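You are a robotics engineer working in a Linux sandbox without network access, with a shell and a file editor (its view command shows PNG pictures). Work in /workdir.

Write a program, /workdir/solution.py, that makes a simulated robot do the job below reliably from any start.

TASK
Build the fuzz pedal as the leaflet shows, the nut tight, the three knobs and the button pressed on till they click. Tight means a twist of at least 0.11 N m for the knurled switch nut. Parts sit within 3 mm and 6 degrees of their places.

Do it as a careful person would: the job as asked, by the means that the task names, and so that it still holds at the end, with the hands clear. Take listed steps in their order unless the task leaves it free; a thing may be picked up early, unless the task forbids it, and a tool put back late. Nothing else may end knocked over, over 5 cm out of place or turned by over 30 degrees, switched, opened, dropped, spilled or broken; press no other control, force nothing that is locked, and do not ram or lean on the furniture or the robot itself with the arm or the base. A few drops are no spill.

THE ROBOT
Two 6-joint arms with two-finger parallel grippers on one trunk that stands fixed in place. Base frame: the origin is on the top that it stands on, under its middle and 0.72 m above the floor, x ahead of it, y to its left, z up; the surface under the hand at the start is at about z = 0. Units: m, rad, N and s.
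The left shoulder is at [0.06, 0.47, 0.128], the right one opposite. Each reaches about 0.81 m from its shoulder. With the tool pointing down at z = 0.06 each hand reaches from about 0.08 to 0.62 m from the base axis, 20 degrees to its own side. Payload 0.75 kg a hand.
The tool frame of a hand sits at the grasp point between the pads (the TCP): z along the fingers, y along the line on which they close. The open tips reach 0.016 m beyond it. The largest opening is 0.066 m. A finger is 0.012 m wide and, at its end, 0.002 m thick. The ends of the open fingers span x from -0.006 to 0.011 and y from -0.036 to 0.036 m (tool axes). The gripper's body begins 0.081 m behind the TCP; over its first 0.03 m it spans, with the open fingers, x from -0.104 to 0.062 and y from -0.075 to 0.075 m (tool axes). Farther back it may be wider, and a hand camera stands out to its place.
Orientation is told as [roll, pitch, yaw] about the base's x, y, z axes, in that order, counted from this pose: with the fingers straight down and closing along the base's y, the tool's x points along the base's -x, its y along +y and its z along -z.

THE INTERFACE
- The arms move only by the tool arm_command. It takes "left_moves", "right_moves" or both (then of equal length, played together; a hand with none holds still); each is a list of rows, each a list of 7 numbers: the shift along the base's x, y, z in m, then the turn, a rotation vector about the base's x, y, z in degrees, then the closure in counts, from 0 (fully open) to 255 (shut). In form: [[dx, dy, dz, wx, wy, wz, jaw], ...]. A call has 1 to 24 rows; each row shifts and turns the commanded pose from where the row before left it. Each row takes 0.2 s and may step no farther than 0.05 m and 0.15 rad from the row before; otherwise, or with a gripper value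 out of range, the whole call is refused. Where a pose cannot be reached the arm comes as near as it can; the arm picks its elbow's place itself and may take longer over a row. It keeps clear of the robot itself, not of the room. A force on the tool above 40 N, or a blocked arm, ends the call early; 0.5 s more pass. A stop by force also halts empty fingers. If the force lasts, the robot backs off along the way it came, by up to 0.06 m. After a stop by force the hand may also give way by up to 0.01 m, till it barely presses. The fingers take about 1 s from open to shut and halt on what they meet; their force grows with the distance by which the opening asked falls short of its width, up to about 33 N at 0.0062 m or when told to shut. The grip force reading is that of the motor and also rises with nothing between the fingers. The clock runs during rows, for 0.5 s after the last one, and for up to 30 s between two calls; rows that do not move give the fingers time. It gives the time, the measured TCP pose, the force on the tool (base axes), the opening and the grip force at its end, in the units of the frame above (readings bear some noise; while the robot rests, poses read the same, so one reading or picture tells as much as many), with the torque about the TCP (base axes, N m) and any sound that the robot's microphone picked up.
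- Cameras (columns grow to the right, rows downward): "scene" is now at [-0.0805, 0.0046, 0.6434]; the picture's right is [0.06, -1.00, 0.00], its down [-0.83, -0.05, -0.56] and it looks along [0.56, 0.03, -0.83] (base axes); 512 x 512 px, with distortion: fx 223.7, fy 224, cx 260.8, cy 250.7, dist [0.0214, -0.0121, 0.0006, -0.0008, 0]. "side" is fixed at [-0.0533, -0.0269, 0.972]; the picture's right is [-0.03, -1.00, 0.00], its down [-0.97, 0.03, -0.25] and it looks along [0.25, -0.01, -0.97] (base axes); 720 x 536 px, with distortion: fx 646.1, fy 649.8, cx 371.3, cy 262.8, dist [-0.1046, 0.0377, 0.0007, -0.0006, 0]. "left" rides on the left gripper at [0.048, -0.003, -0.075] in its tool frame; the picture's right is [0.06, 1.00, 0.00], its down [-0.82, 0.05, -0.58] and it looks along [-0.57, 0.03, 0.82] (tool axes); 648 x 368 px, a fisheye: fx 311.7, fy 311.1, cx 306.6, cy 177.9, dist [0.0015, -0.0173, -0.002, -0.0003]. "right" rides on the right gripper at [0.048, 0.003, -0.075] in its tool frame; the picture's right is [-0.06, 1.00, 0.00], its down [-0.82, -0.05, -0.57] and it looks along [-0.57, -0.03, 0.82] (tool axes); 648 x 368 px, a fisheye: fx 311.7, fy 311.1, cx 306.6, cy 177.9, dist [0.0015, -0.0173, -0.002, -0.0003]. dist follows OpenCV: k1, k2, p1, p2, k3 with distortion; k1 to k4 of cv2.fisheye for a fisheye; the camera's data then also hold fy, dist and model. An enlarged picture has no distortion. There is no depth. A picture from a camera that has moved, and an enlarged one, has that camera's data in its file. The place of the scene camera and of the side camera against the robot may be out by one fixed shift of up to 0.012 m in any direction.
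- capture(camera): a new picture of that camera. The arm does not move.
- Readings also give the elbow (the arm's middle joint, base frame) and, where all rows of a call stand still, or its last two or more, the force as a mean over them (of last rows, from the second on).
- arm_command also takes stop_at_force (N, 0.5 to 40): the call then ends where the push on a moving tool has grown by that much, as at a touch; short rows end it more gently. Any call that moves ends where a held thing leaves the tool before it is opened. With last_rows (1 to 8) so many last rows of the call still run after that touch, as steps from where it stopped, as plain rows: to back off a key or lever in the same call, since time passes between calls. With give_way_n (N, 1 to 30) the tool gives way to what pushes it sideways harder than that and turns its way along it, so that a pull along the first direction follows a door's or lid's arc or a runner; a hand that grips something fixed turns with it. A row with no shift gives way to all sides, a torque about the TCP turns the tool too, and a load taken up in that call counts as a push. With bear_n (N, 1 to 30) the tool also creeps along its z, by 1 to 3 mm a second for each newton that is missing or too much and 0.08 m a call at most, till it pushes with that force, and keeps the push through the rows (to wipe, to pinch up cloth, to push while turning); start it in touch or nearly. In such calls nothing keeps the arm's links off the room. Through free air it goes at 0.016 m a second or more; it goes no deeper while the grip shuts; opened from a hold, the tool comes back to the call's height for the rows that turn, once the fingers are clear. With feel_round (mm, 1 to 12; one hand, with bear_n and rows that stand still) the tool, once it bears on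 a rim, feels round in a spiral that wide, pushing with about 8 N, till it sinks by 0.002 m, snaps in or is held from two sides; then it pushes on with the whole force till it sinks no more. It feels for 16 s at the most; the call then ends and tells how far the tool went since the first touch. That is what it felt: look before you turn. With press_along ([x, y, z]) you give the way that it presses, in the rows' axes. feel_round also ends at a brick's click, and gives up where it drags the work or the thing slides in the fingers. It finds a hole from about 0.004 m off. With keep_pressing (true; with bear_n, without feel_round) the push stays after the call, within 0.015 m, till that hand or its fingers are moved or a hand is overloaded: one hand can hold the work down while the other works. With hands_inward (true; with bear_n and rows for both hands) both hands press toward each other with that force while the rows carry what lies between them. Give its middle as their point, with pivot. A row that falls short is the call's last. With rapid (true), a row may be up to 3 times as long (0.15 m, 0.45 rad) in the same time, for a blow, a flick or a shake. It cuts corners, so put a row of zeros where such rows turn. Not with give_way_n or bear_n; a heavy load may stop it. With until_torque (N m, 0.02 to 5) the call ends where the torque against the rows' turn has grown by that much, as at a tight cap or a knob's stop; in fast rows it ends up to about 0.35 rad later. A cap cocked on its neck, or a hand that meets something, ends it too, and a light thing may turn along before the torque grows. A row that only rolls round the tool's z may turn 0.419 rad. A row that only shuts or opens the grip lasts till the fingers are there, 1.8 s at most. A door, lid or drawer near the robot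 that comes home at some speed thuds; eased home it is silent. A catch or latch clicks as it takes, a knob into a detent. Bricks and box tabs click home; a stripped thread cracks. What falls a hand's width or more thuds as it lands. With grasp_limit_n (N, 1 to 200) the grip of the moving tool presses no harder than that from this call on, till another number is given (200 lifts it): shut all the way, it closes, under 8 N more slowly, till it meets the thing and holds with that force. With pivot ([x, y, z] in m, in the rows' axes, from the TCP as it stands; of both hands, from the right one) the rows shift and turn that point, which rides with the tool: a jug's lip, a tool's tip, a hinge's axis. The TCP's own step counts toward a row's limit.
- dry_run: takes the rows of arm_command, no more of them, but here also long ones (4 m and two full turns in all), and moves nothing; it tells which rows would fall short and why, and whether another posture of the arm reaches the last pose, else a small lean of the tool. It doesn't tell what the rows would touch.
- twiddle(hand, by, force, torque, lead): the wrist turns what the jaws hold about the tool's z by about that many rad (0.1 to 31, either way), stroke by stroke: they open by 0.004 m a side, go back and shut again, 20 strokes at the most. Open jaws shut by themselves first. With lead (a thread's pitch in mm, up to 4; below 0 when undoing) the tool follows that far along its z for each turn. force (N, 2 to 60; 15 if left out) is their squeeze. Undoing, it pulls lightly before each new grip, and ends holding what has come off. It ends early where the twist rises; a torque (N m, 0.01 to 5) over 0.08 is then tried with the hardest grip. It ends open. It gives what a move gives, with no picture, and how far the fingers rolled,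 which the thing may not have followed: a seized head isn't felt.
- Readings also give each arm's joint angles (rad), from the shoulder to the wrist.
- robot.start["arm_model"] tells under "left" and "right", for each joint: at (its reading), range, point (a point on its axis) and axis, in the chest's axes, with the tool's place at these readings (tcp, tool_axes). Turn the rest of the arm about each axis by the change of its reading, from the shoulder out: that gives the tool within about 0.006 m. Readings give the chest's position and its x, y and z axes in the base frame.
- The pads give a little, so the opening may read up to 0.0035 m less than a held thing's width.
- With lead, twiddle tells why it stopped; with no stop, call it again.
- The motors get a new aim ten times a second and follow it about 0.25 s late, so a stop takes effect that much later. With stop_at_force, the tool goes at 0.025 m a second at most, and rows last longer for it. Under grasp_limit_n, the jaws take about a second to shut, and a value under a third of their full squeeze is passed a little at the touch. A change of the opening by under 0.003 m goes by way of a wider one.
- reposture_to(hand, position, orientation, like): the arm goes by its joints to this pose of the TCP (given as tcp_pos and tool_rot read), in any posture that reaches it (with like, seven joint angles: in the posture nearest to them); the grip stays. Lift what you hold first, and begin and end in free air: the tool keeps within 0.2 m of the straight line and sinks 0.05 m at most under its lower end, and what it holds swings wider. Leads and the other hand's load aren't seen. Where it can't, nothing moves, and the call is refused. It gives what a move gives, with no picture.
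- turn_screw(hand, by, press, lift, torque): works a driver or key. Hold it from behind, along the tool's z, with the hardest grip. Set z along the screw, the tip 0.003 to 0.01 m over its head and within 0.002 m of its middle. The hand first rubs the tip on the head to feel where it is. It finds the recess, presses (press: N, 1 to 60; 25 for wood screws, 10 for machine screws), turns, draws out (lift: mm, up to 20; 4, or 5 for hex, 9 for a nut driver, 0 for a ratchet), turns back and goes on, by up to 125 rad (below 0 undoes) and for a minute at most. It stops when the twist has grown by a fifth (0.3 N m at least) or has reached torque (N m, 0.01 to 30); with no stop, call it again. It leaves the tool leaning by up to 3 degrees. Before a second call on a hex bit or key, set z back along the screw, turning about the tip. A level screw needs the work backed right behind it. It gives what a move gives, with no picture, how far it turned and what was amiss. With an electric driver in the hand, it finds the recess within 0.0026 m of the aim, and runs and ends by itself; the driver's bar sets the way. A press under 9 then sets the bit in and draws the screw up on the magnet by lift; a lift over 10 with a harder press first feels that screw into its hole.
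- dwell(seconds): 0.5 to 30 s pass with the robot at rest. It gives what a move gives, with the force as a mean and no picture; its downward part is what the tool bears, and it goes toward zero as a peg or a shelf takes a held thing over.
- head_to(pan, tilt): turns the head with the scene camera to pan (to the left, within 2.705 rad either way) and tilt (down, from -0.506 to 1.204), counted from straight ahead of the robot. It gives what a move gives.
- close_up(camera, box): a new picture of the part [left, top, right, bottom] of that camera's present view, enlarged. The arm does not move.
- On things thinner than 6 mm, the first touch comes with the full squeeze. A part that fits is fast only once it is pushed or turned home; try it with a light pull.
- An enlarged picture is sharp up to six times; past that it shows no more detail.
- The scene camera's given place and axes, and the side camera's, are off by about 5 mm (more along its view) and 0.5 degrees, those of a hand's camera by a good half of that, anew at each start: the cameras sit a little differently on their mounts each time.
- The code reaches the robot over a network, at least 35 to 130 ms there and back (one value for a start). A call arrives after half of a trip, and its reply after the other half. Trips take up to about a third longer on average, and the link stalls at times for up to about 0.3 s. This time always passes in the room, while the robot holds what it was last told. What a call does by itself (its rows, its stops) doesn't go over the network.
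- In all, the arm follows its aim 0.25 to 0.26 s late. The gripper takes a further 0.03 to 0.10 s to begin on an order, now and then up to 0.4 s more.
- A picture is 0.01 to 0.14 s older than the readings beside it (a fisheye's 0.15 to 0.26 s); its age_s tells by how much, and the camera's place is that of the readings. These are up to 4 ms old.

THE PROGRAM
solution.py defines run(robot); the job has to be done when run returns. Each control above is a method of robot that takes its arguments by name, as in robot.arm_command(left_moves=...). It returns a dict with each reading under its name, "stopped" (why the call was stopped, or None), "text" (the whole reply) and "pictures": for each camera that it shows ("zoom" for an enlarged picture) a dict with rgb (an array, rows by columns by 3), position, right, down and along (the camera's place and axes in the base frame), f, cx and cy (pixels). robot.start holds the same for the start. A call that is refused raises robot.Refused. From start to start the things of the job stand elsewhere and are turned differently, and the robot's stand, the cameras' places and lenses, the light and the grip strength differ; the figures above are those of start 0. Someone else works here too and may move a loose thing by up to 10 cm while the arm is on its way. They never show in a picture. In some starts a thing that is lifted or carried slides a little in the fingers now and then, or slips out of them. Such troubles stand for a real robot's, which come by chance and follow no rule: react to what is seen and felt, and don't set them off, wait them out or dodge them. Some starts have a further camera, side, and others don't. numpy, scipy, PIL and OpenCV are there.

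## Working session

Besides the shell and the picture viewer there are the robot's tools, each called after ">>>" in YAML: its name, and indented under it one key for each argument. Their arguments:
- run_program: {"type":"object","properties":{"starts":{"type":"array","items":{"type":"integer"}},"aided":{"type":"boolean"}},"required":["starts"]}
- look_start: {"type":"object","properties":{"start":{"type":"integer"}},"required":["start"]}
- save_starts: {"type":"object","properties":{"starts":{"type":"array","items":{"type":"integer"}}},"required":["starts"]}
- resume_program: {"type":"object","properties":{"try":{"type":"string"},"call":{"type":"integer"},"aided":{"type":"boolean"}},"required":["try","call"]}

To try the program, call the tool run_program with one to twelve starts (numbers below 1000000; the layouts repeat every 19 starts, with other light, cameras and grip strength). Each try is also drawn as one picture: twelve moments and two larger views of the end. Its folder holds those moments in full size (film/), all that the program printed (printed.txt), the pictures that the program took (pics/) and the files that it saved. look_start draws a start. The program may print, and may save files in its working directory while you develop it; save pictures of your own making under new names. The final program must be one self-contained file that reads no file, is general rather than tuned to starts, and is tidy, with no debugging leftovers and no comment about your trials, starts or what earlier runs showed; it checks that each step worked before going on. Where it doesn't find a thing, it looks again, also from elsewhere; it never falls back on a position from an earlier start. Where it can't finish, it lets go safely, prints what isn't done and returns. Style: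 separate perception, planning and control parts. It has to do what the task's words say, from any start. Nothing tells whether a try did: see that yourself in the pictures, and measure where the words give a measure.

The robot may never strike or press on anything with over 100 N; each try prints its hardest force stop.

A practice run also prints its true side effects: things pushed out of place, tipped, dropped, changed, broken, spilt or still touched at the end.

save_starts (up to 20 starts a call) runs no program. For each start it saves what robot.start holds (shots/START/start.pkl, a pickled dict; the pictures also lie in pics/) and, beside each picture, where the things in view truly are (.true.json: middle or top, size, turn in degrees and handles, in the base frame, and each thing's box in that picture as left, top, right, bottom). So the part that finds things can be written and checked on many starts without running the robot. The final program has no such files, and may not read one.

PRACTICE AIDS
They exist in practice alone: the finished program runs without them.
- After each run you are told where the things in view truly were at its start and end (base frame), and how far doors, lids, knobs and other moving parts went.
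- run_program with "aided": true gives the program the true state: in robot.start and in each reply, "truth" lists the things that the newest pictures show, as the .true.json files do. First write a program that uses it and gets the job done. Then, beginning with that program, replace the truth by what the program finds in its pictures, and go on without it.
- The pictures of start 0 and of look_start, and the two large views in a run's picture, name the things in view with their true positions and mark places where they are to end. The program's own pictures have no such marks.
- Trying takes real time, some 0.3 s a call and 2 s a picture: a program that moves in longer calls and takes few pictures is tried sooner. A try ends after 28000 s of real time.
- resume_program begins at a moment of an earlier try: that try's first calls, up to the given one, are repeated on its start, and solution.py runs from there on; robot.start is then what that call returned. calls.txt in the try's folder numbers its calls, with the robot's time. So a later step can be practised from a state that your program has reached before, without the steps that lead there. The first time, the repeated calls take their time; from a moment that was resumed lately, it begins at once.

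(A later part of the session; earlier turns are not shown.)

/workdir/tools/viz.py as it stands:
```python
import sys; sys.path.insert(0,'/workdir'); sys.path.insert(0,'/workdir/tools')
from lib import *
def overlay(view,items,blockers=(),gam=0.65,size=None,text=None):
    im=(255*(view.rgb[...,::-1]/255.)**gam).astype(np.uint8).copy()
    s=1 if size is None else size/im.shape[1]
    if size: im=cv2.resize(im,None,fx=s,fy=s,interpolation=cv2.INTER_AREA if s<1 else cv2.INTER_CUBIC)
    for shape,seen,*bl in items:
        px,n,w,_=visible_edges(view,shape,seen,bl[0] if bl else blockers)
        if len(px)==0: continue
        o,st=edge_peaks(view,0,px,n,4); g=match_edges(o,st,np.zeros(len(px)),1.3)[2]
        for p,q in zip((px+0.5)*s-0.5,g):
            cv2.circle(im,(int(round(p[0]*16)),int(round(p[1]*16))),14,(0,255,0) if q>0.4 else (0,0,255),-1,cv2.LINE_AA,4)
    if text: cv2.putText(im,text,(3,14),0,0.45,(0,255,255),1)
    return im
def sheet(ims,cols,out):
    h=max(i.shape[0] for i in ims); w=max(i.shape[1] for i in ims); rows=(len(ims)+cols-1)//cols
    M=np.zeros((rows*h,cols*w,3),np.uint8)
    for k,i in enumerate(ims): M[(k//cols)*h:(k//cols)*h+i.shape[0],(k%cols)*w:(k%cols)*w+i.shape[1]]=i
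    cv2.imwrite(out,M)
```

```bash
cd /workdir && sed -n 1,260p src/80_steps.py
```

```text
# ======================================================================================
# Control: the job
# ======================================================================================

class Job:
    """Builds the pedal one small step at a time, each chosen from what is now believed."""

    PITCH = 1.0 * MM        # of the switch's thread

    def __init__(self, robot):
        self.robot, self.belief = robot, Belief()
        self.arms = {hand: Arm(robot, self.belief, hand) for hand in HANDS}
        self.arm = self.arms["left"]        # the arm at work; the other one is parked
        self.survey = None
        self.done, self.failed_grips = set(), []
        self.bearing = 16                   # N, with which the pedal is held down while the nut is tightened
        fixtures = {"post": (pillar((40, 30, 700)), (0, 0, 0)), "post's foot": (pillar((48, 0, 30)), (0, 0, 0))}
        for hand, arm in self.arms.items():
            fixtures[hand + " foot"] = pillar((115, 0, 20), (80, 20, 190)), arm.chain.points[0] * (1, 1, 0)
        for name, (shape, place) in fixtures.items():
            self.belief.shapes[name] = shape
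            self.belief.place(name, None, pose(place), spread(0.1 * MM, 0.01 * DEG))

    def remaining(self):
        return [name for name in PARTS if name not in self.done]

    def build(self):
        self.clear_view()
        self.survey = Survey(self.robot, self.belief)
        table = self.survey.table_map()
        self.survey.furnish(table)
        self.survey.update(table)
        self.work()

    def work(self):
        troubled, steps = False, 0
        while self.remaining() and steps < 16:
            name = self.remaining()[0]
            try:
                if troubled:
                    self.recover()
                troubled = False
                self.advance(name)
            except (Trouble, self.robot.Refused) as trouble:
                print(f"{trouble}; trying again")
                troubled = True
            steps = 0 if name in self.done else steps + 1
        self.park(self.arm)

    def advance(self, name):
        """Do whatever the next part now needs."""
        if self.arm.load:
            self.deliver(self.arm.load)
        elif name not in self.belief.shapes or "base" not in self.belief.shapes:
            self.search(name if "base" in self.belief.shapes else "base")
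        elif name == "base":
            self.prepare_base()
        elif self.belief.parent[name] != "base":
            self.pick(name)
        elif name == "nut":
            self.screw_nut()
        elif name in CLICKING:
            self.press_home(name)

    # ---- keeping track of things

    def park(self, arm):
        arm.travel(pose((0.27, (1 if arm.hand == "left" else -1) * 0.44, 0.2), DOWN))

    def clear_view(self):
        """From the start: draw each hand back, away from what hangs over the table, and park it."""
        for hand, arm in self.arms.items():
            side = 1 if hand == "left" else -1
            _, y, z = arm.tool[:3, 3]
            if side * y < 0.3:
                arm.travel(pose((0.2, y, z), DOWN))
                arm.travel(pose((0.2, side * 0.3, 0.2), DOWN))
            self.park(arm)

    def use(self, hand):
        if self.arm.hand != hand:
            self.park(self.arm)
        self.arm = self.arms[hand]
        return self.arm

    def forget(self, name, why):
        """Give up the believed place of a part; returns the trouble to raise."""
        self.belief.attach(name, None)
        self.belief.shapes.pop(name, None)
        self.done.discard(name)
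        return Trouble(f"the {PARTS[name].label} {why}")

    def recover(self):
        """After any trouble: get the hand clear and survey the table again."""
        arm = self.arm
        arm.set_jaws(arm.opening, grasp_limit_n=200)
        if arm.load and arm.width < arm.held_width - 5:
            print(self.forget(arm.load, "has left the fingers"))
        if not arm.load:
            arm.set_jaws(min(max(arm.opening, arm.width + 8), FULL_OPENING))
        if arm.tool[2, 3] < 0.12:
            arm.glide(shifted(arm.tool, 0.05 * EZ))
        if not arm.load or "base" not in self.belief.shapes:
            self.park(arm)
            self.survey.update(self.survey.table_map())

    def search(self, name):
        """Look for a part with each hand's camera in turn."""
        self.survey.mistaken.clear()
        stations = (0.25, 0.45, 30), (0.3, 0.25, 45), (0.2, 0.08, 45), (0.2, 0.15, 135), (0.22, 0.25, 170)
        for hand, (x, y, turn) in itertools.product(sorted(HANDS, key=self.handicaps(1).get), stations):
            arm = self.use(hand)
            arm.travel(ready_pose(hand, x, y, 0.17, turn))
            u, v = arm.camera.centre
            view = arm.camera.close_up([u - 200, 0, u + 200, v + 25])       # the part that the fingers leave free
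            self.survey.update(TableMap([view], self.belief.pose(arm.camera.name)), arm.camera.name)
            if name in self.belief.shapes:
                return
        raise Trouble(f"the {PARTS[name].label} is nowhere to be seen")

    def inspect(self, name):
        """Look at a loose part from close by."""
        camera = self.arm.camera
        if camera.finger_sightings < 2:
            camera.find_fingers()
        if name in self.survey.rough or not camera.look(name):
            if not camera.recognise(name):
                self.survey.mistaken.append((name, self.belief.pose(name)[:3, 3] * (1, 1, 0)))
                raise self.forget(name, "is not where it was seen")
            self.survey.rough.discard(name)

    def watch(self, name):
        """Look at a part that the hand holds, nears or has just let go, which may have shifted; returns whether it was seen."""
        camera = self.arm.camera
        return (camera.look(name, (spread(0.5 * MM, 1.5 * DEG), spread(3 * MM, 8 * DEG)))
                or (name == self.arm.load and camera.find_swung(name)))

    def watch_pedal(self, name):
        """Look at what shows where a part belongs on the pedal, which may have been pushed."""
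        belief, camera = self.belief, self.arm.camera
        covered = belief.parent.get("shell") == "base"
        for loose in ("shell", "board") if covered else ():
            belief.loosen(loose, sliding(0.2))
        seen = camera.look("shell" if covered else "board" if name == "shell" else "base", (sliding(1), sliding(6)), "base")
        if covered or name == "shell":
            camera.look("board" if name in SHAFTS else "switch", [sliding(0.2 if seen else 1)], "base")
        return seen

    def find_pedal(self, name):
        if not self.watch_pedal(name):
            self.belief.shapes.pop("base")
            raise Trouble("the pedal is not where it was seen")

    def lies_flat(self, name):
        information = np.diag(np.array([0, 0, 1 / (0.4 * MM), 1 / (0.2 * DEG), 1 / (0.2 * DEG), 0]) ** 2)
        self.belief.observe(name, None, levelled(self.belief.pose(name)), information)

    # ---- taking and setting down

    def prepare_base(self):
        """Leave the base where it is if both hands can work on it there, else take it up."""
        belief = self.belief
        cost = place_cost(belief, Room(belief, ["base"]), "base", belief.pose("base"))
        if cost > 2 and cost > free_places(belief, "base", 1)[0].cost + 2:
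            self.pick("base")
            return
        for hand in sorted(HANDS, key=self.handicaps(1).get):
            self.use(hand).travel(pose(apply(belief.pose("base"), (0, 0, 0.125)), ready_pose(hand)[:3, :3]))
            self.inspect("base")
            self.lies_flat("base")
        belief.shapes["switch"] = switch_shape(Shape(0.8))
        belief.place("switch", "base", pose(), spread(0.05 * MM, 0.05 * DEG))
        self.done.add("base")

    def seat(self, name):
        """Where a part belongs."""
        if name in SHAFTS:
            return self.belief.pose("board") @ inverse(seat_of("board")) @ seat_of(name)
        return self.belief.pose("base") @ seat_of(name)

    def goals(self, name):
        """Where a part may be set down: its seat if its turn has come, or else a place on the mat for a new grip."""
        if name == "base":
            return free_places(self.belief, name, 12)
        part, tilt = PARTS[name], tilt_of(self.belief.pose(name))
        goals = []
        if name == self.remaining()[0] and "base" in self.belief.shapes and tilt < 40 * DEG:
            any_turn = part.round or (name in SHAFTS and name in self.survey.rough)
            seat = shifted(self.seat(name), part.drop * MM * EZ)
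            goals += [Goal(frame, 0, True) for frame in spun(seat, range(0, 360, 15) if any_turn else (0,))]
        for place in free_places(self.belief, name, 2):
            turned = spun(place.frame, range(0, 360, 180 if name in LARGE else 45))
            goals += [Goal(frame, 7 + place.cost) for frame in turned]
            if tilt > 110 * DEG:
                goals += [Goal(frame @ resting(name, roll), 12 + place.cost) for frame in turned for roll in (90, -90)]
        return goals

    def handicaps(self, other_hand_cost):
        return {hand: other_hand_cost * (hand != self.arm.hand) for hand in HANDS}

    def plan_grasp(self, name, other_hand_cost):
        return choose_grasp(self.belief, name, self.goals(name), self.handicaps(other_hand_cost), self.failed_grips)

    def pick(self, name):
        belief = self.belief
        grasp = self.plan_grasp(name, 0.2)
        for _ in range(2):
            if grasp is None:
                middle = apply(belief.pose(name), belief.shapes[name].middle())
                hand, tool = choose_stance(belief, lookouts(middle), FULL_OPENING, self.handicaps(0.2))
            else:
                hand, tool = grasp.hand, backed(belief.pose(name) @ grasp.tool, 0.075)
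            self.use(hand).opening = FULL_OPENING if grasp is None else grasp.opening
            self.arm.travel(tool)
            self.inspect(name)
            grasp = self.plan_grasp(name, 2.0)
            if grasp is None:
                raise self.forget(name, "cannot be taken as it seems to lie")
            if grasp.hand == hand:
                break
        arm = self.use(grasp.hand)
        arm.opening = grasp.opening
        clear = apply(inverse(grasp.tool), belief.shapes[name].corners())[:, 2].min() * -1 + 0.024
        arm.travel(backed(belief.pose(name) @ grasp.tool, clear + 0.01))
        self.inspect(name)
        arm.settle(backed(belief.pose(name) @ grasp.tool, clear), 1.2 * MM, 4 * MM, 1.5 * DEG)
        arm.glide(backed(belief.pose(name) @ grasp.tool, 0.002))
        self.watch(name)
        arm.settle(belief.pose(name) @ grasp.tool, 1.0 * MM, 1.3 * MM, 1.2 * DEG, tries=5)
        self.failed_grips.append(arm.tool)
        arm.set_jaws(0)
        if abs(arm.width - grasp.width + 1) > 3.5:
            arm.opening = grasp.opening
            raise self.forget(name, "is not well between the fingers")
        arm.held_width = arm.width
        belief.attach(name, arm.hand)
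        belief.loosen(name, spread(1.0 * MM, 3 * DEG))
        arm.glide(shifted(arm.tool, 0.04 * EZ), 0.08)
        self.failed_grips.pop()

    def deliver(self, name):
        """Take the carried part to its seat or, where this grip does not allow that, to a free place."""
        arm, belief = self.arm, self.belief
        if arm.width < arm.held_width - 5:
            raise Trouble(f"the {PARTS[name].label} is slipping")
        goals = self.goals(name) if self.watch(name) else []
        goal = choose_goal(Room(belief), belief.true_chain(arm.hand), belief.pose(arm.hand, name), round(arm.width), goals, {})[1]
        if goal is None:
            self.set_down(name, self.as_it_hangs(name))
        elif goal.is_seat:
            self.insert(name, yaw_of(inverse(self.seat(name)) @ goal.frame))
        else:
            self.set_down(name, goal.frame)

    def as_it_hangs(self, name):
        """The pose in which the carried part, or a fingertip, meets the mat at a free place under an upright hand."""
        tool = pose(free_places(self.belief, name, 1)[0].frame[:3, 3], ready_pose(self.arm.hand)[:3, :3])
        lowest = apply(tool, self.arm.balls()[:, :3])[:, 2].min()
        return shifted(tool, -lowest * EZ) @ self.belief.pose(name, self.arm.hand)
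```

```bash
cd /workdir && sed -n 261,480p src/80_steps.py; cat tools/harness.py tools/off.py tools/ed.py
```

```text
    def holding_at(self, frame, height):
        """The tool pose that holds the carried part this high over a pose."""
        return shifted(frame, height * EZ) @ inverse(self.belief.pose(self.arm.load, self.arm.hand))

    def height_over(self, frame):
        return self.belief.pose(self.arm.load)[2, 3] - frame[2, 3]

    def lower(self, frame, lowest):
        """Bring the carried part down in short steps, till it is at the lowest height, clicks or is held up."""
        arm, clicks = self.arm, self.arm.clicks
        for _ in range(16):
            height = self.height_over(frame)
            if height < lowest + 1 * MM or arm.clicks > clicks:
                return
            arm.glide(self.holding_at(frame, max(height - 3.5 * MM, lowest - 0.5 * MM)))
            if arm.push > arm.TOUCH and height - self.height_over(frame) < 2 * MM:
                return

    def release(self, name, parent):
        arm = self.arm
        arm.ease()
        arm.set_jaws(min(arm.width + 7, FULL_OPENING))
        self.belief.attach(name, parent)
        arm.glide(backed(arm.tool, 0.045), 0.08)

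    def set_down(self, name, frame):
        self.arm.travel(self.holding_at(frame, 0.035))
        self.watch(name)
        self.arm.glide(self.holding_at(frame, 0.01))
        self.lower(frame, -0.015)
        self.release(name, None)
        self.belief.loosen(name, spread(2 * MM, 5 * DEG))
        self.belief.shapes[name] = plain_shape(name)
        self.survey.rough.add(name)
        self.inspect(name)

    # ---- fitting

    def insert(self, name, turn):
        """Line the carried part up over its seat, turned so about its axis, and lower it home."""
        arm, part = self.arm, PARTS[name]

        def seat():
            return self.seat(name) @ pose(rotation=rot(turn * EZ))

        hover = self.holding_at(seat(), max(part.entries[0] + 20, 70 - part.seat[2]) * MM)
        if name == "shell":     # from straight above it would hide the pedal from the camera
            arm.travel(shifted(hover, 0.075 * hover[:3, 1] * np.sign(hover[:2, 1] @ (arm.chain.points[0] - hover[:3, 3])[:2])))
        else:
            arm.travel(hover)
        self.find_pedal(name)
        self.watch(name)
        if name == "shell":
            arm.glide(self.holding_at(seat(), 0.064), 0.1)
        clicks = arm.clicks
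        for _ in range(4):
            arm.glide(self.holding_at(seat(), (part.entries[0] + 6) * MM))
            for entry in part.entries:
                self.line_up(name, seat, (entry + 4) * MM)
            if self.bring_home(name, seat):
                self.release(name, "base")
                self.check_seat(name, arm.clicks > clicks)
                return
        raise Trouble(f"the {part.label} does not go on")

    def line_up(self, name, seat, height):
        """Hold the carried part this high over its seat, as both are seen from there."""
        self.lower(seat(), height + 1 * MM)
        self.watch_pedal(name)
        if not self.watch(name) or lean_cost(self.holding_at(seat(), 0)) > 4:
            raise Trouble(f"the {PARTS[name].label} has shifted in the fingers")
        if self.arm.push < self.arm.TOUCH:
            self.arm.settle(self.holding_at(seat(), height), 1.0 * MM, 2.5 * MM, 1.0 * DEG, tries=5)

    def bring_home(self, name, seat):
        """Lower the lined-up part, feeling round where it is held up; returns whether it may be let go."""
        arm, part, clicks = self.arm, PARTS[name], self.arm.clicks
        self.lower(seat(), (part.drop or -8) * MM)
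        if part.drop:
            return self.height_over(seat()) < (part.entries[0] - 4) * MM
        if arm.clicks == clicks and self.height_over(seat()) > (5 if name in CLICKING else 2.5) * MM and name != "battery":
            arm.bear(8, feel_round=3)
        if arm.clicks == clicks and name in CLICKING and self.height_over(seat()) < 5 * MM:
            arm.bear(12)
        return arm.clicks > clicks or (self.watch(name) and self.height_over(seat()) < 2.5 * MM)

    def misfit(self, name):
        """How far a part is beside its seat, above it, and turned from it."""
        between = inverse(self.seat(name)) @ self.belief.pose(name)
        angle = tilt_of(between) if PARTS[name].round else np.linalg.norm(rotvec(between[:3, :3]))
        return np.hypot(*between[:2, 3]), between[2, 3], angle

    def check_seat(self, name, clicked):
        """See whether a part that was let go sits as it should; if not, it counts as loose again."""
        belief, part = self.belief, PARTS[name]
        self.watch_pedal(name)
        if part.drop:
            sink = belief.pose(name)[2, 3] - self.seat(name)[2, 3] - (0.0055 if name == "nut" else 0)
            belief.restate(name, inverse(belief.pose(name)) @ shifted(belief.pose(name), -sink * EZ))
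            belief.loosen(name, spread(np.array([1, 1, 4]) * MM, 4 * DEG))
        if not self.watch(name):
            raise self.forget(name, "is not to be seen on the pedal")
        aside, above, angle = self.misfit(name)
        allowed = {"nut": 7.5, **dict.fromkeys(CLICKING, 5)}.get(name, 1.8) * MM
        if not clicked and (aside > 2.6 * MM or above > allowed or angle > (8 if part.round else 5) * DEG):
            belief.attach(name, None)
            print(f"the {part.label} does not sit right; taking it up again")
        elif clicked or name not in ("nut", *CLICKING):
            self.done.add(name)

    def upright_tool(self, name, height):
        """The hand that best stands upright on a part's axis with its pads at this height over the seat, and its pose."""
        tools = spun(shifted(self.seat(name), height * EZ) @ pose(rotation=DOWN), range(0, 360, 30))
        return choose_stance(self.belief, [tool @ pose(-PADS) for tool in tools], 30 * (name == "nut"),
                             self.handicaps(0.5), [name, "base", "switch"])

    def press_home(self, name):
        """Press on a knob or the button with the shut fingertips till it clicks."""
        hand, tool = self.upright_tool(name, PARTS[name].shape.bounds()[1][2] + 0.005)
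        arm = self.use(hand)
        arm.opening = 2
        arm.travel(backed(tool, 0.025))
        self.find_pedal(name)
        hand, tool = self.upright_tool(name, PARTS[name].shape.bounds()[1][2] + 0.005)
        arm.settle(backed(tool, 0.005))
        clicks = arm.clicks
        for force in (8, 15, 25):
            if arm.clicks == clicks:
                arm.send([], still=12, bear_n=force)
        arm.opening = 40
        arm.glide(backed(arm.tool, 0.035))
        self.find_pedal(name)
        if arm.clicks > clicks or (self.watch(name) and self.misfit(name)[1] < 1.2 * MM):
            self.done.add(name)
        else:
            self.belief.attach(name, None)

    # ---- the nut

    def nut_stance(self):
        """The tool pose, at the present turn of the hand, for a grip low on the nut."""
        place = np.r_[self.seat("nut")[:2, 3], self.belief.pose("nut")[2, 3] + 0.0185]
        return pose(place, rot(yaw_of(self.arm.tool @ pose(rotation=DOWN)) * EZ) @ DOWN)

    def take_nut(self):
        """Wind the wrist back and bring the open fingers round the nut; returns how high it stands over its seat."""
        arm, belief = self.arm, self.belief
        arm.wind_back()
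        self.find_pedal("nut")
        belief.loosen("nut", spread(np.array([0, 0, 1]) * MM, 0))
        if not self.watch("nut"):
            raise Trouble("the nut is not to be seen")
        if self.misfit("nut")[1] < 6.5 * MM:    # it is round the bush
            centred = seat_of("nut") @ pose(rotation=rot(yaw_of(belief.local["nut"]) * EZ))
            belief.observe("nut", "base", centred, np.diag(np.array([1, 1, 0, 0, 0, 0]) / (0.2 * MM) ** 2))
        arm.settle(self.nut_stance(), 0.8 * MM, 1.0 * MM, 1.0 * DEG, tries=6)
        return self.misfit("nut")[1]

    def screw_nut(self):
        """Run the nut down its thread with a light grip, then tighten it."""
        hand, tool = self.upright_tool("nut", 0.016)
        arm = self.use(hand)
        arm.opening = 30
        arm.travel(backed(tool, 0.03))
        arm.wind_back()
        self.find_pedal("nut")
        arm.settle(shifted(self.nut_stance(), 0.012 * EZ), 1.2 * MM, 4 * MM)
        arm.glide(shifted(self.nut_stance(), 0.002 * EZ))
        for _ in range(16):
            gap = self.take_nut()
            if gap > 1.3 * MM:
                arm.set_jaws(0, grasp_limit_n=15)
                arm.roll(min(5.4, 2 * np.pi * (gap - 0.6 * MM) / self.PITCH))
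                arm.set_jaws(30, grasp_limit_n=200)
            elif self.tighten():
                self.done.add("nut")
                arm.glide(shifted(arm.tool, 0.04 * EZ))
                self.find_pedal("nut")
                return
        raise Trouble("the nut does not run down")

    def tighten(self):
        """One stroke with the full grip, bearing down so that the pedal stays put; returns whether the nut is tight.

        Of the twist that is read, some goes into rubbing; the marks allow for that.
        """
        arm, bearing = self.arm, {"bear_n": self.bearing, "keep_pressing": True}
        arm.set_jaws(0)
        arm.send([], still=8, **bearing)
        twists, tight = [0.0], False
        while not tight and len(twists) < 14 and not arm.roll(0.3, 0.06, **bearing):
            twists.append(arm.torque[2] - arm.idle_twist)
            lasting = min(twists[-2:])
            tight = lasting > 0.27
            if not tight and lasting > 0.14 and arm.camera.turn_of("shell") > 8 * DEG:
                tight, self.bearing = lasting > 0.23, min(self.bearing + 5, 28)
                break
        arm.send([], still=3, bear_n=2)
        arm.set_jaws(30)
        arm.glide(shifted(arm.tool, 0.003 * EZ))
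        return tight


def run(robot):
    job = Job(robot)
    try:
        job.build()
    except (Trouble, robot.Refused) as trouble:
        print(trouble)
    left_over = [PARTS[name].label for name in job.remaining()]
    print("not done: " + ", ".join(left_over) if left_over else "the pedal is built")
"""Dev-only: logging, overlays, checkpoints."""
import sys, os, pickle, time, traceback; sys.path.insert(0,'/workdir'); sys.path.insert(0,'/workdir/tools')
import lib
from lib import *
from viz import overlay
np.set_printoptions(linewidth=200,suppress=True,precision=2)
TRUE={'base':'pedal base','battery':'block battery','board':'circuit board','shell':'pedal shell','washer':'nylon washer','nut':'knurled switch nut','button':'footswitch button','red':'red pedal knob','cream':'cream pedal knob','blue':'blue pedal knob'}
LOG=open('log.txt','w'); os.makedirs('ov',exist_ok=True)
def log(*a): print(f'[{P.n}]',*a,file=LOG,flush=True)
class Proxy:
    n=0; truth={}; t=0
    def bind(s,robot): s.r=robot; s.start=robot.start; s.Refused=robot.Refused; s.note(robot.start); return s
    def note(s,r):
        s.t=r.get('t',s.t)
        for t in r.get('truth') or []:
            if isinstance(t,dict): s.truth[t['name']]=t
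    def __getattr__(s,k):
        if k.startswith('__') or k in('r','start','Refused'): raise AttributeError(k)
        def call(**kw):
            r=getattr(s.r,k)(**kw); s.n+=1; s.note(r)
            if k not in('close_up','capture'):
                h=kw.get('hand') or ('left' if 'left_moves' in kw else 'right'); rows=kw.get(h+'_moves')
                o={a:b for a,b in kw.items() if not a.endswith('moves')}
                extra=[l for l in r['text'].split('\n') if l.strip() and not l.startswith(('t:','left_','right_','chest','head pan','left joints','right joints'))]
                log(f"t={r['t']:.0f}",k if k!='arm_command' else '',h[0],len(rows or ()),(np.sum(rows,0)[:3]*1000).round(1) if rows else '',o or '','p',(np.array(r[h+'_tcp_pos'])*1000).round(1),'F',r[h+'_force'],'Tz',r[h+'_torque'][2],'w',round(r[h+'_gripper_width']*1000,1),r[h+'_finger_force'],r['stopped'] or '',' | '.join(extra)[:400])
            return r
        return call
    def __reduce__(s): return (getP,())
P=Proxy()
def getP(): return P
def mmdeg(e): return np.r_[e[:3]/MM,e[3:]/DEG].round(1)
_fit=HandCamera.fit; _look=HandCamera.look; ITEMS=[]
def fit(self,view,name,*a,**k):
    t=time.time(); prior=self.belief.pose(name,self.name); sd=np.sqrt(np.diag(self.belief.doubt(name,self.name))); bl=self.blockers(name); f=_fit(self,view,name,*a,**k)
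    log('   fit',name,f'{f.score:.2f} {f.support:.0f} chi {self.surprise(name,f):.0f} f{view.f:.0f}','innov',mmdeg(offset(prior,f.seen)),'sd',mmdeg(sd),f'{time.time()-t:.1f}s')
    if ITEMS and ITEMS[0][0] is not view: ITEMS.clear()
    ITEMS.append((view,self.belief.shapes[name],f.seen,bl,f'{name} {f.score:.2f}'))
    cv2.imwrite(f'ov/{P.n:03d}.jpg',overlay(view,[i[1:4] for i in ITEMS],text=f'{P.n} '+' '.join(i[4] for i in ITEMS)))
    return f
HandCamera.fit=fit
_cg=lib.choose_grasp
def cg(belief,name,*a,**k):
    t=time.time(); g=_cg(belief,name,*a,**k)
    log("   grasp",name,None if g is None else (g.hand,f"cost {g.cost:.1f} open {g.opening:.0f} z in part",g.tool[:3,2].round(2),"cam side",(belief.pose(name)@g.tool)[:2,0].round(1)),f"{time.time()-t:.1f}s"); return g
lib.choose_grasp=cg
MOVES=[]; _send=Arm.send
def send(self,aims,still=0,sense=np.zeros(6),**o):
    rec=dict(h=self.hand,q0=self.angles.copy(),a0=self.aim.copy(),aims=np.array(aims),still=still,o=o,load=self.load,sag=self.friction.sag.copy(),drag=self.friction.drag.copy(),n=P.n)
    try: return _send(self,aims,still,sense,**o)
    finally:
        rec.update(q1=self.angles.copy(),F=self.force,T=self.torque,push=self.push,stop=self.reply['stopped']); pickle.dump(rec,MOVEF); MOVEF.flush()
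        if self.push>2: log(f'   push {self.push:.1f}')
MOVEF=open('moves.pkl','wb'); Arm.send=send
def checkpoint(job,tag,extra=None):
    st=P.start; P.start=None
    pickle.dump((job,extra,P.n),open(f'cp_{tag}.pkl','wb')); P.start=st; log('== checkpoint',tag); print('cp',tag,P.n)
def restore(run,tag):
    job,extra,P.n=pickle.load(open(f'/workdir/runs/{run}/cp_{tag}.pkl','rb')); return job,extra
def true_pose(name):
    t=P.truth[TRUE[name]]; T=pose(t['centre'],rot(EZ*t['yaw']*DEG)); return T@pose([-.001*(name=='battery'),0,-t['size'][2]/2]),t['tilt']
def fake_survey(job,names=None):
    P.head_to(pan=0.0,tilt=1.1); P.capture(camera='scene'); B=job.belief; rng=np.random.default_rng(0)
    for n in names or PARTS:
        if TRUE[n] not in P.truth: print('no truth',n); continue
        T,tilt=true_pose(n); B.shapes[n]=PARTS[n].shape; B.place(n,None,T,spread(3*MM,np.array([1+tilt,1+tilt,3])*DEG))
    if names: return
    ex=spread(.1*MM,.01*DEG)
    for n,k,sh in(('knob tray','knob board',tray_shape(170,130)),('case tray','case board',tray_shape(200,180))):
        t=P.truth[k]; B.shapes[n]=sh; B.place(n,None,pose([*t['centre'][:2],0],rot(EZ*t['yaw']*DEG)),ex)
    B.shapes['mic']=pillar((33,215,350),(28,350,470)); B.place('mic',None,pose([*P.truth['boom microphone']['centre'][:2],0]),ex)
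    B.shapes['leaflets']=leaflet_shape(); B.place('leaflets',None,pose([P.truth['pedal leaflet']['centre'][0]-.1,0,0]),ex)
def rel(job,n):
    B=job.belief; return mmdeg(offset(B.pose('base')@seat_of(n),B.pose(n)))
def true_rel(n):
    return mmdeg(offset(true_pose('base')[0]@seat_of(n),true_pose(n)[0])),true_pose(n)[1],P.truth[TRUE[n]]['foot_top_z']
def calib(job):
    B=job.belief
    for h in HANDS: log('   calib',h,'bias',(B.local[h+' bias']*1000).round(),'flange',mmdeg(offset(pose(),B.local[h])),'sd',mmdeg(np.sqrt(np.diag(B.covariance[B.block[h],B.block[h]]))),'cam',(B.local[h+' camera'][:3,3]*1000).round(1))
# ---- tracing of the job
def trace(cls,*names):
    for n in names:
        def mk(n,f):
            def g(self,*a,**k):
                log('>>',n,*[x for x in a if isinstance(x,str)]); r=f(self,*a,**k)
                if isinstance(r,(bool,np.bool_,float)): log('<<',n,r if isinstance(r,(bool,np.bool_)) else round(r*1000,2))
                return r
            return g
        setattr(cls,n,mk(n,getattr(cls,n)))
trace(Job,'pick','deliver','set_down','insert','press_home','screw_nut','take_nut','tighten','recover','search','prepare_base')
trace(HandCamera,'recognise','has_colour')
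def wrapm(cls,n):
    def deco(h):
        f=getattr(cls,n); setattr(cls,n,lambda self,*a,**k:h(f,self,*a,**k))
    return deco
def tr(n):
    try: e,t,z=true_rel(n); return f'true {e} tilt {t}'
    except KeyError: return ''
@wrapm(Job,'lower')
def _(f,s,frame,lowest):
    n=s.arm.load; log('   lower from',mmdeg(offset(frame,s.belief.pose(n)))); f(s,frame,lowest); log('   lower to',mmdeg(offset(frame,s.belief.pose(n))))
@wrapm(Job,'tighten')
def _(f,s):
    r=f(s); log('== seat idle',round(s.arm.idle_twist,2),'bear',s.bearing,tr('nut')); return r
@wrapm(HandCamera,'turn_of')
def _(f,s,n):
    r=f(s,n); log('   turn of',n,round(r/DEG,1)); return r
@wrapm(Job,'check_seat')
def _(f,s,n,clicked):
    try: f(s,n,clicked)
    finally: log('== seat',n,'clicked',clicked,mmdeg(offset(s.seat(n),s.belief.pose(n))),tr(n),n in s.done)
@wrapm(Job,'advance')
def _(f,s,n):
    st=P.start; P.start=None; pickle.dump((s,None,P.n),open(f'cp_{P.n}.pkl','wb')); P.start=st; log('== step',n,f't={P.t:.0f}')
    try: f(s,n)
    except Exception as e: log('!! trouble',repr(e)); raise
@wrapm(HandCamera,'any_way_round')
def _(f,s,view,n):
    t=time.time(); r=f(s,view,n); log('   any way',n,f'{r.score:.2f} tilt {tilt_of(s.belief.pose(s.name)@r.seen)/DEG:.0f} {time.time()-t:.1f}s')
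    cv2.imwrite(f'ov/{P.n:03d}w.jpg',overlay(view,[(s.belief.shapes[n],r.seen,s.blockers(n))],text=f'{P.n} any {n} {r.score:.2f}')); return r
_pt=lib.pointer_turn
def pt(*a): r=_pt(*a); log('   pointer',np.round(r,2)); return r
lib.pointer_turn=pt
@wrapm(Survey,'update')
def _(f,s,table,*a):
    pickle.dump(([(v.rgb,v.f,v.centre,v.frame) for v in table.views],table.camera),open(f'map_{P.n}.pkl','wb'))
    t=time.time(); f(s,table,*a); B=s.belief
    im=np.clip(np.exp(table.colour[...,2:]+np.dstack([table.colour[...,1],0*table.colour[...,0],table.colour[...,0]]))*100,0,255).astype(np.uint8)*table.known[...,None]
    im=np.ascontiguousarray(im[::-1,::-1]); out=[]
    for n in PARTS:
        if n in B.shapes:
            m=apply(B.pose(n),B.shapes[n].middle()); c=table.cells(m[None])[0]; cv2.putText(im,n,(int(1039-c[1]),int(639-c[0])),0,.45,(0,255,255),1)
            if TRUE[n] in P.truth: out.append(f"{n} {((m-P.truth[TRUE[n]]['centre'])*1000).round().astype(int)}")
        else: out.append(n+' MISSING')
    cv2.imwrite(f'ov/{P.n:03d}map.jpg',im); log('   survey',*out,f'{time.time()-t:.1f}s')
_print=print
SAID=[]
class Abort(BaseException): pass
def lprint(*a):
    a=[str(x).replace('; the commanded pose is now the measured one','').replace('; trying again','') for x in a]
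    _print(f'[{P.n}]',*a); log('PRINT',*a); SAID.append(a[0][:40])
    if SAID.count(SAID[-1])>=4 or len(SAID)>14 or P.n>1100: raise Abort
lib.print=lprint
def patch(job):
    job.__dict__.setdefault('bearing',16)
    for a in job.arms.values(): a.__dict__.setdefault('idle_twist',.1)
def dev_run(robot,resume=None):
    P.bind(robot); t=time.time()
    try:
        if resume:
            job,_=restore(*resume); patch(job); job.work(); print(job.remaining())
        else: lib.run(P)
    except Abort: print('dev abort')
    except Exception: print(traceback.format_exc()[-900:]); log(traceback.format_exc())
    print(f'calls {P.n} t {P.t:.0f} real {time.time()-t:.0f}')
"""Offline access to checkpoints."""
import sys,os,tempfile; sys.path.insert(0,'/workdir/tools'); os.chdir(tempfile.mkdtemp())
from harness import *
import glob
def cp(run,n):
    run=os.path.basename(glob.glob(f'/workdir/runs/{run}*')[0]); return restore(run,n)[0]
def sub(p,*pairs):
    p='/workdir/'+p; s=open(p).read()
    for a,b in pairs:
        assert a in s,(p,a[:60]); s=s.replace(a,b)
    open(p,'w').write(s)
def between(p,a,b,new):
    p='/workdir/'+p; s=open(p).read(); i=s.index(a); j=s.index(b,i) if b else len(s); open(p,'w').write(s[:i]+new+s[j:])
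```

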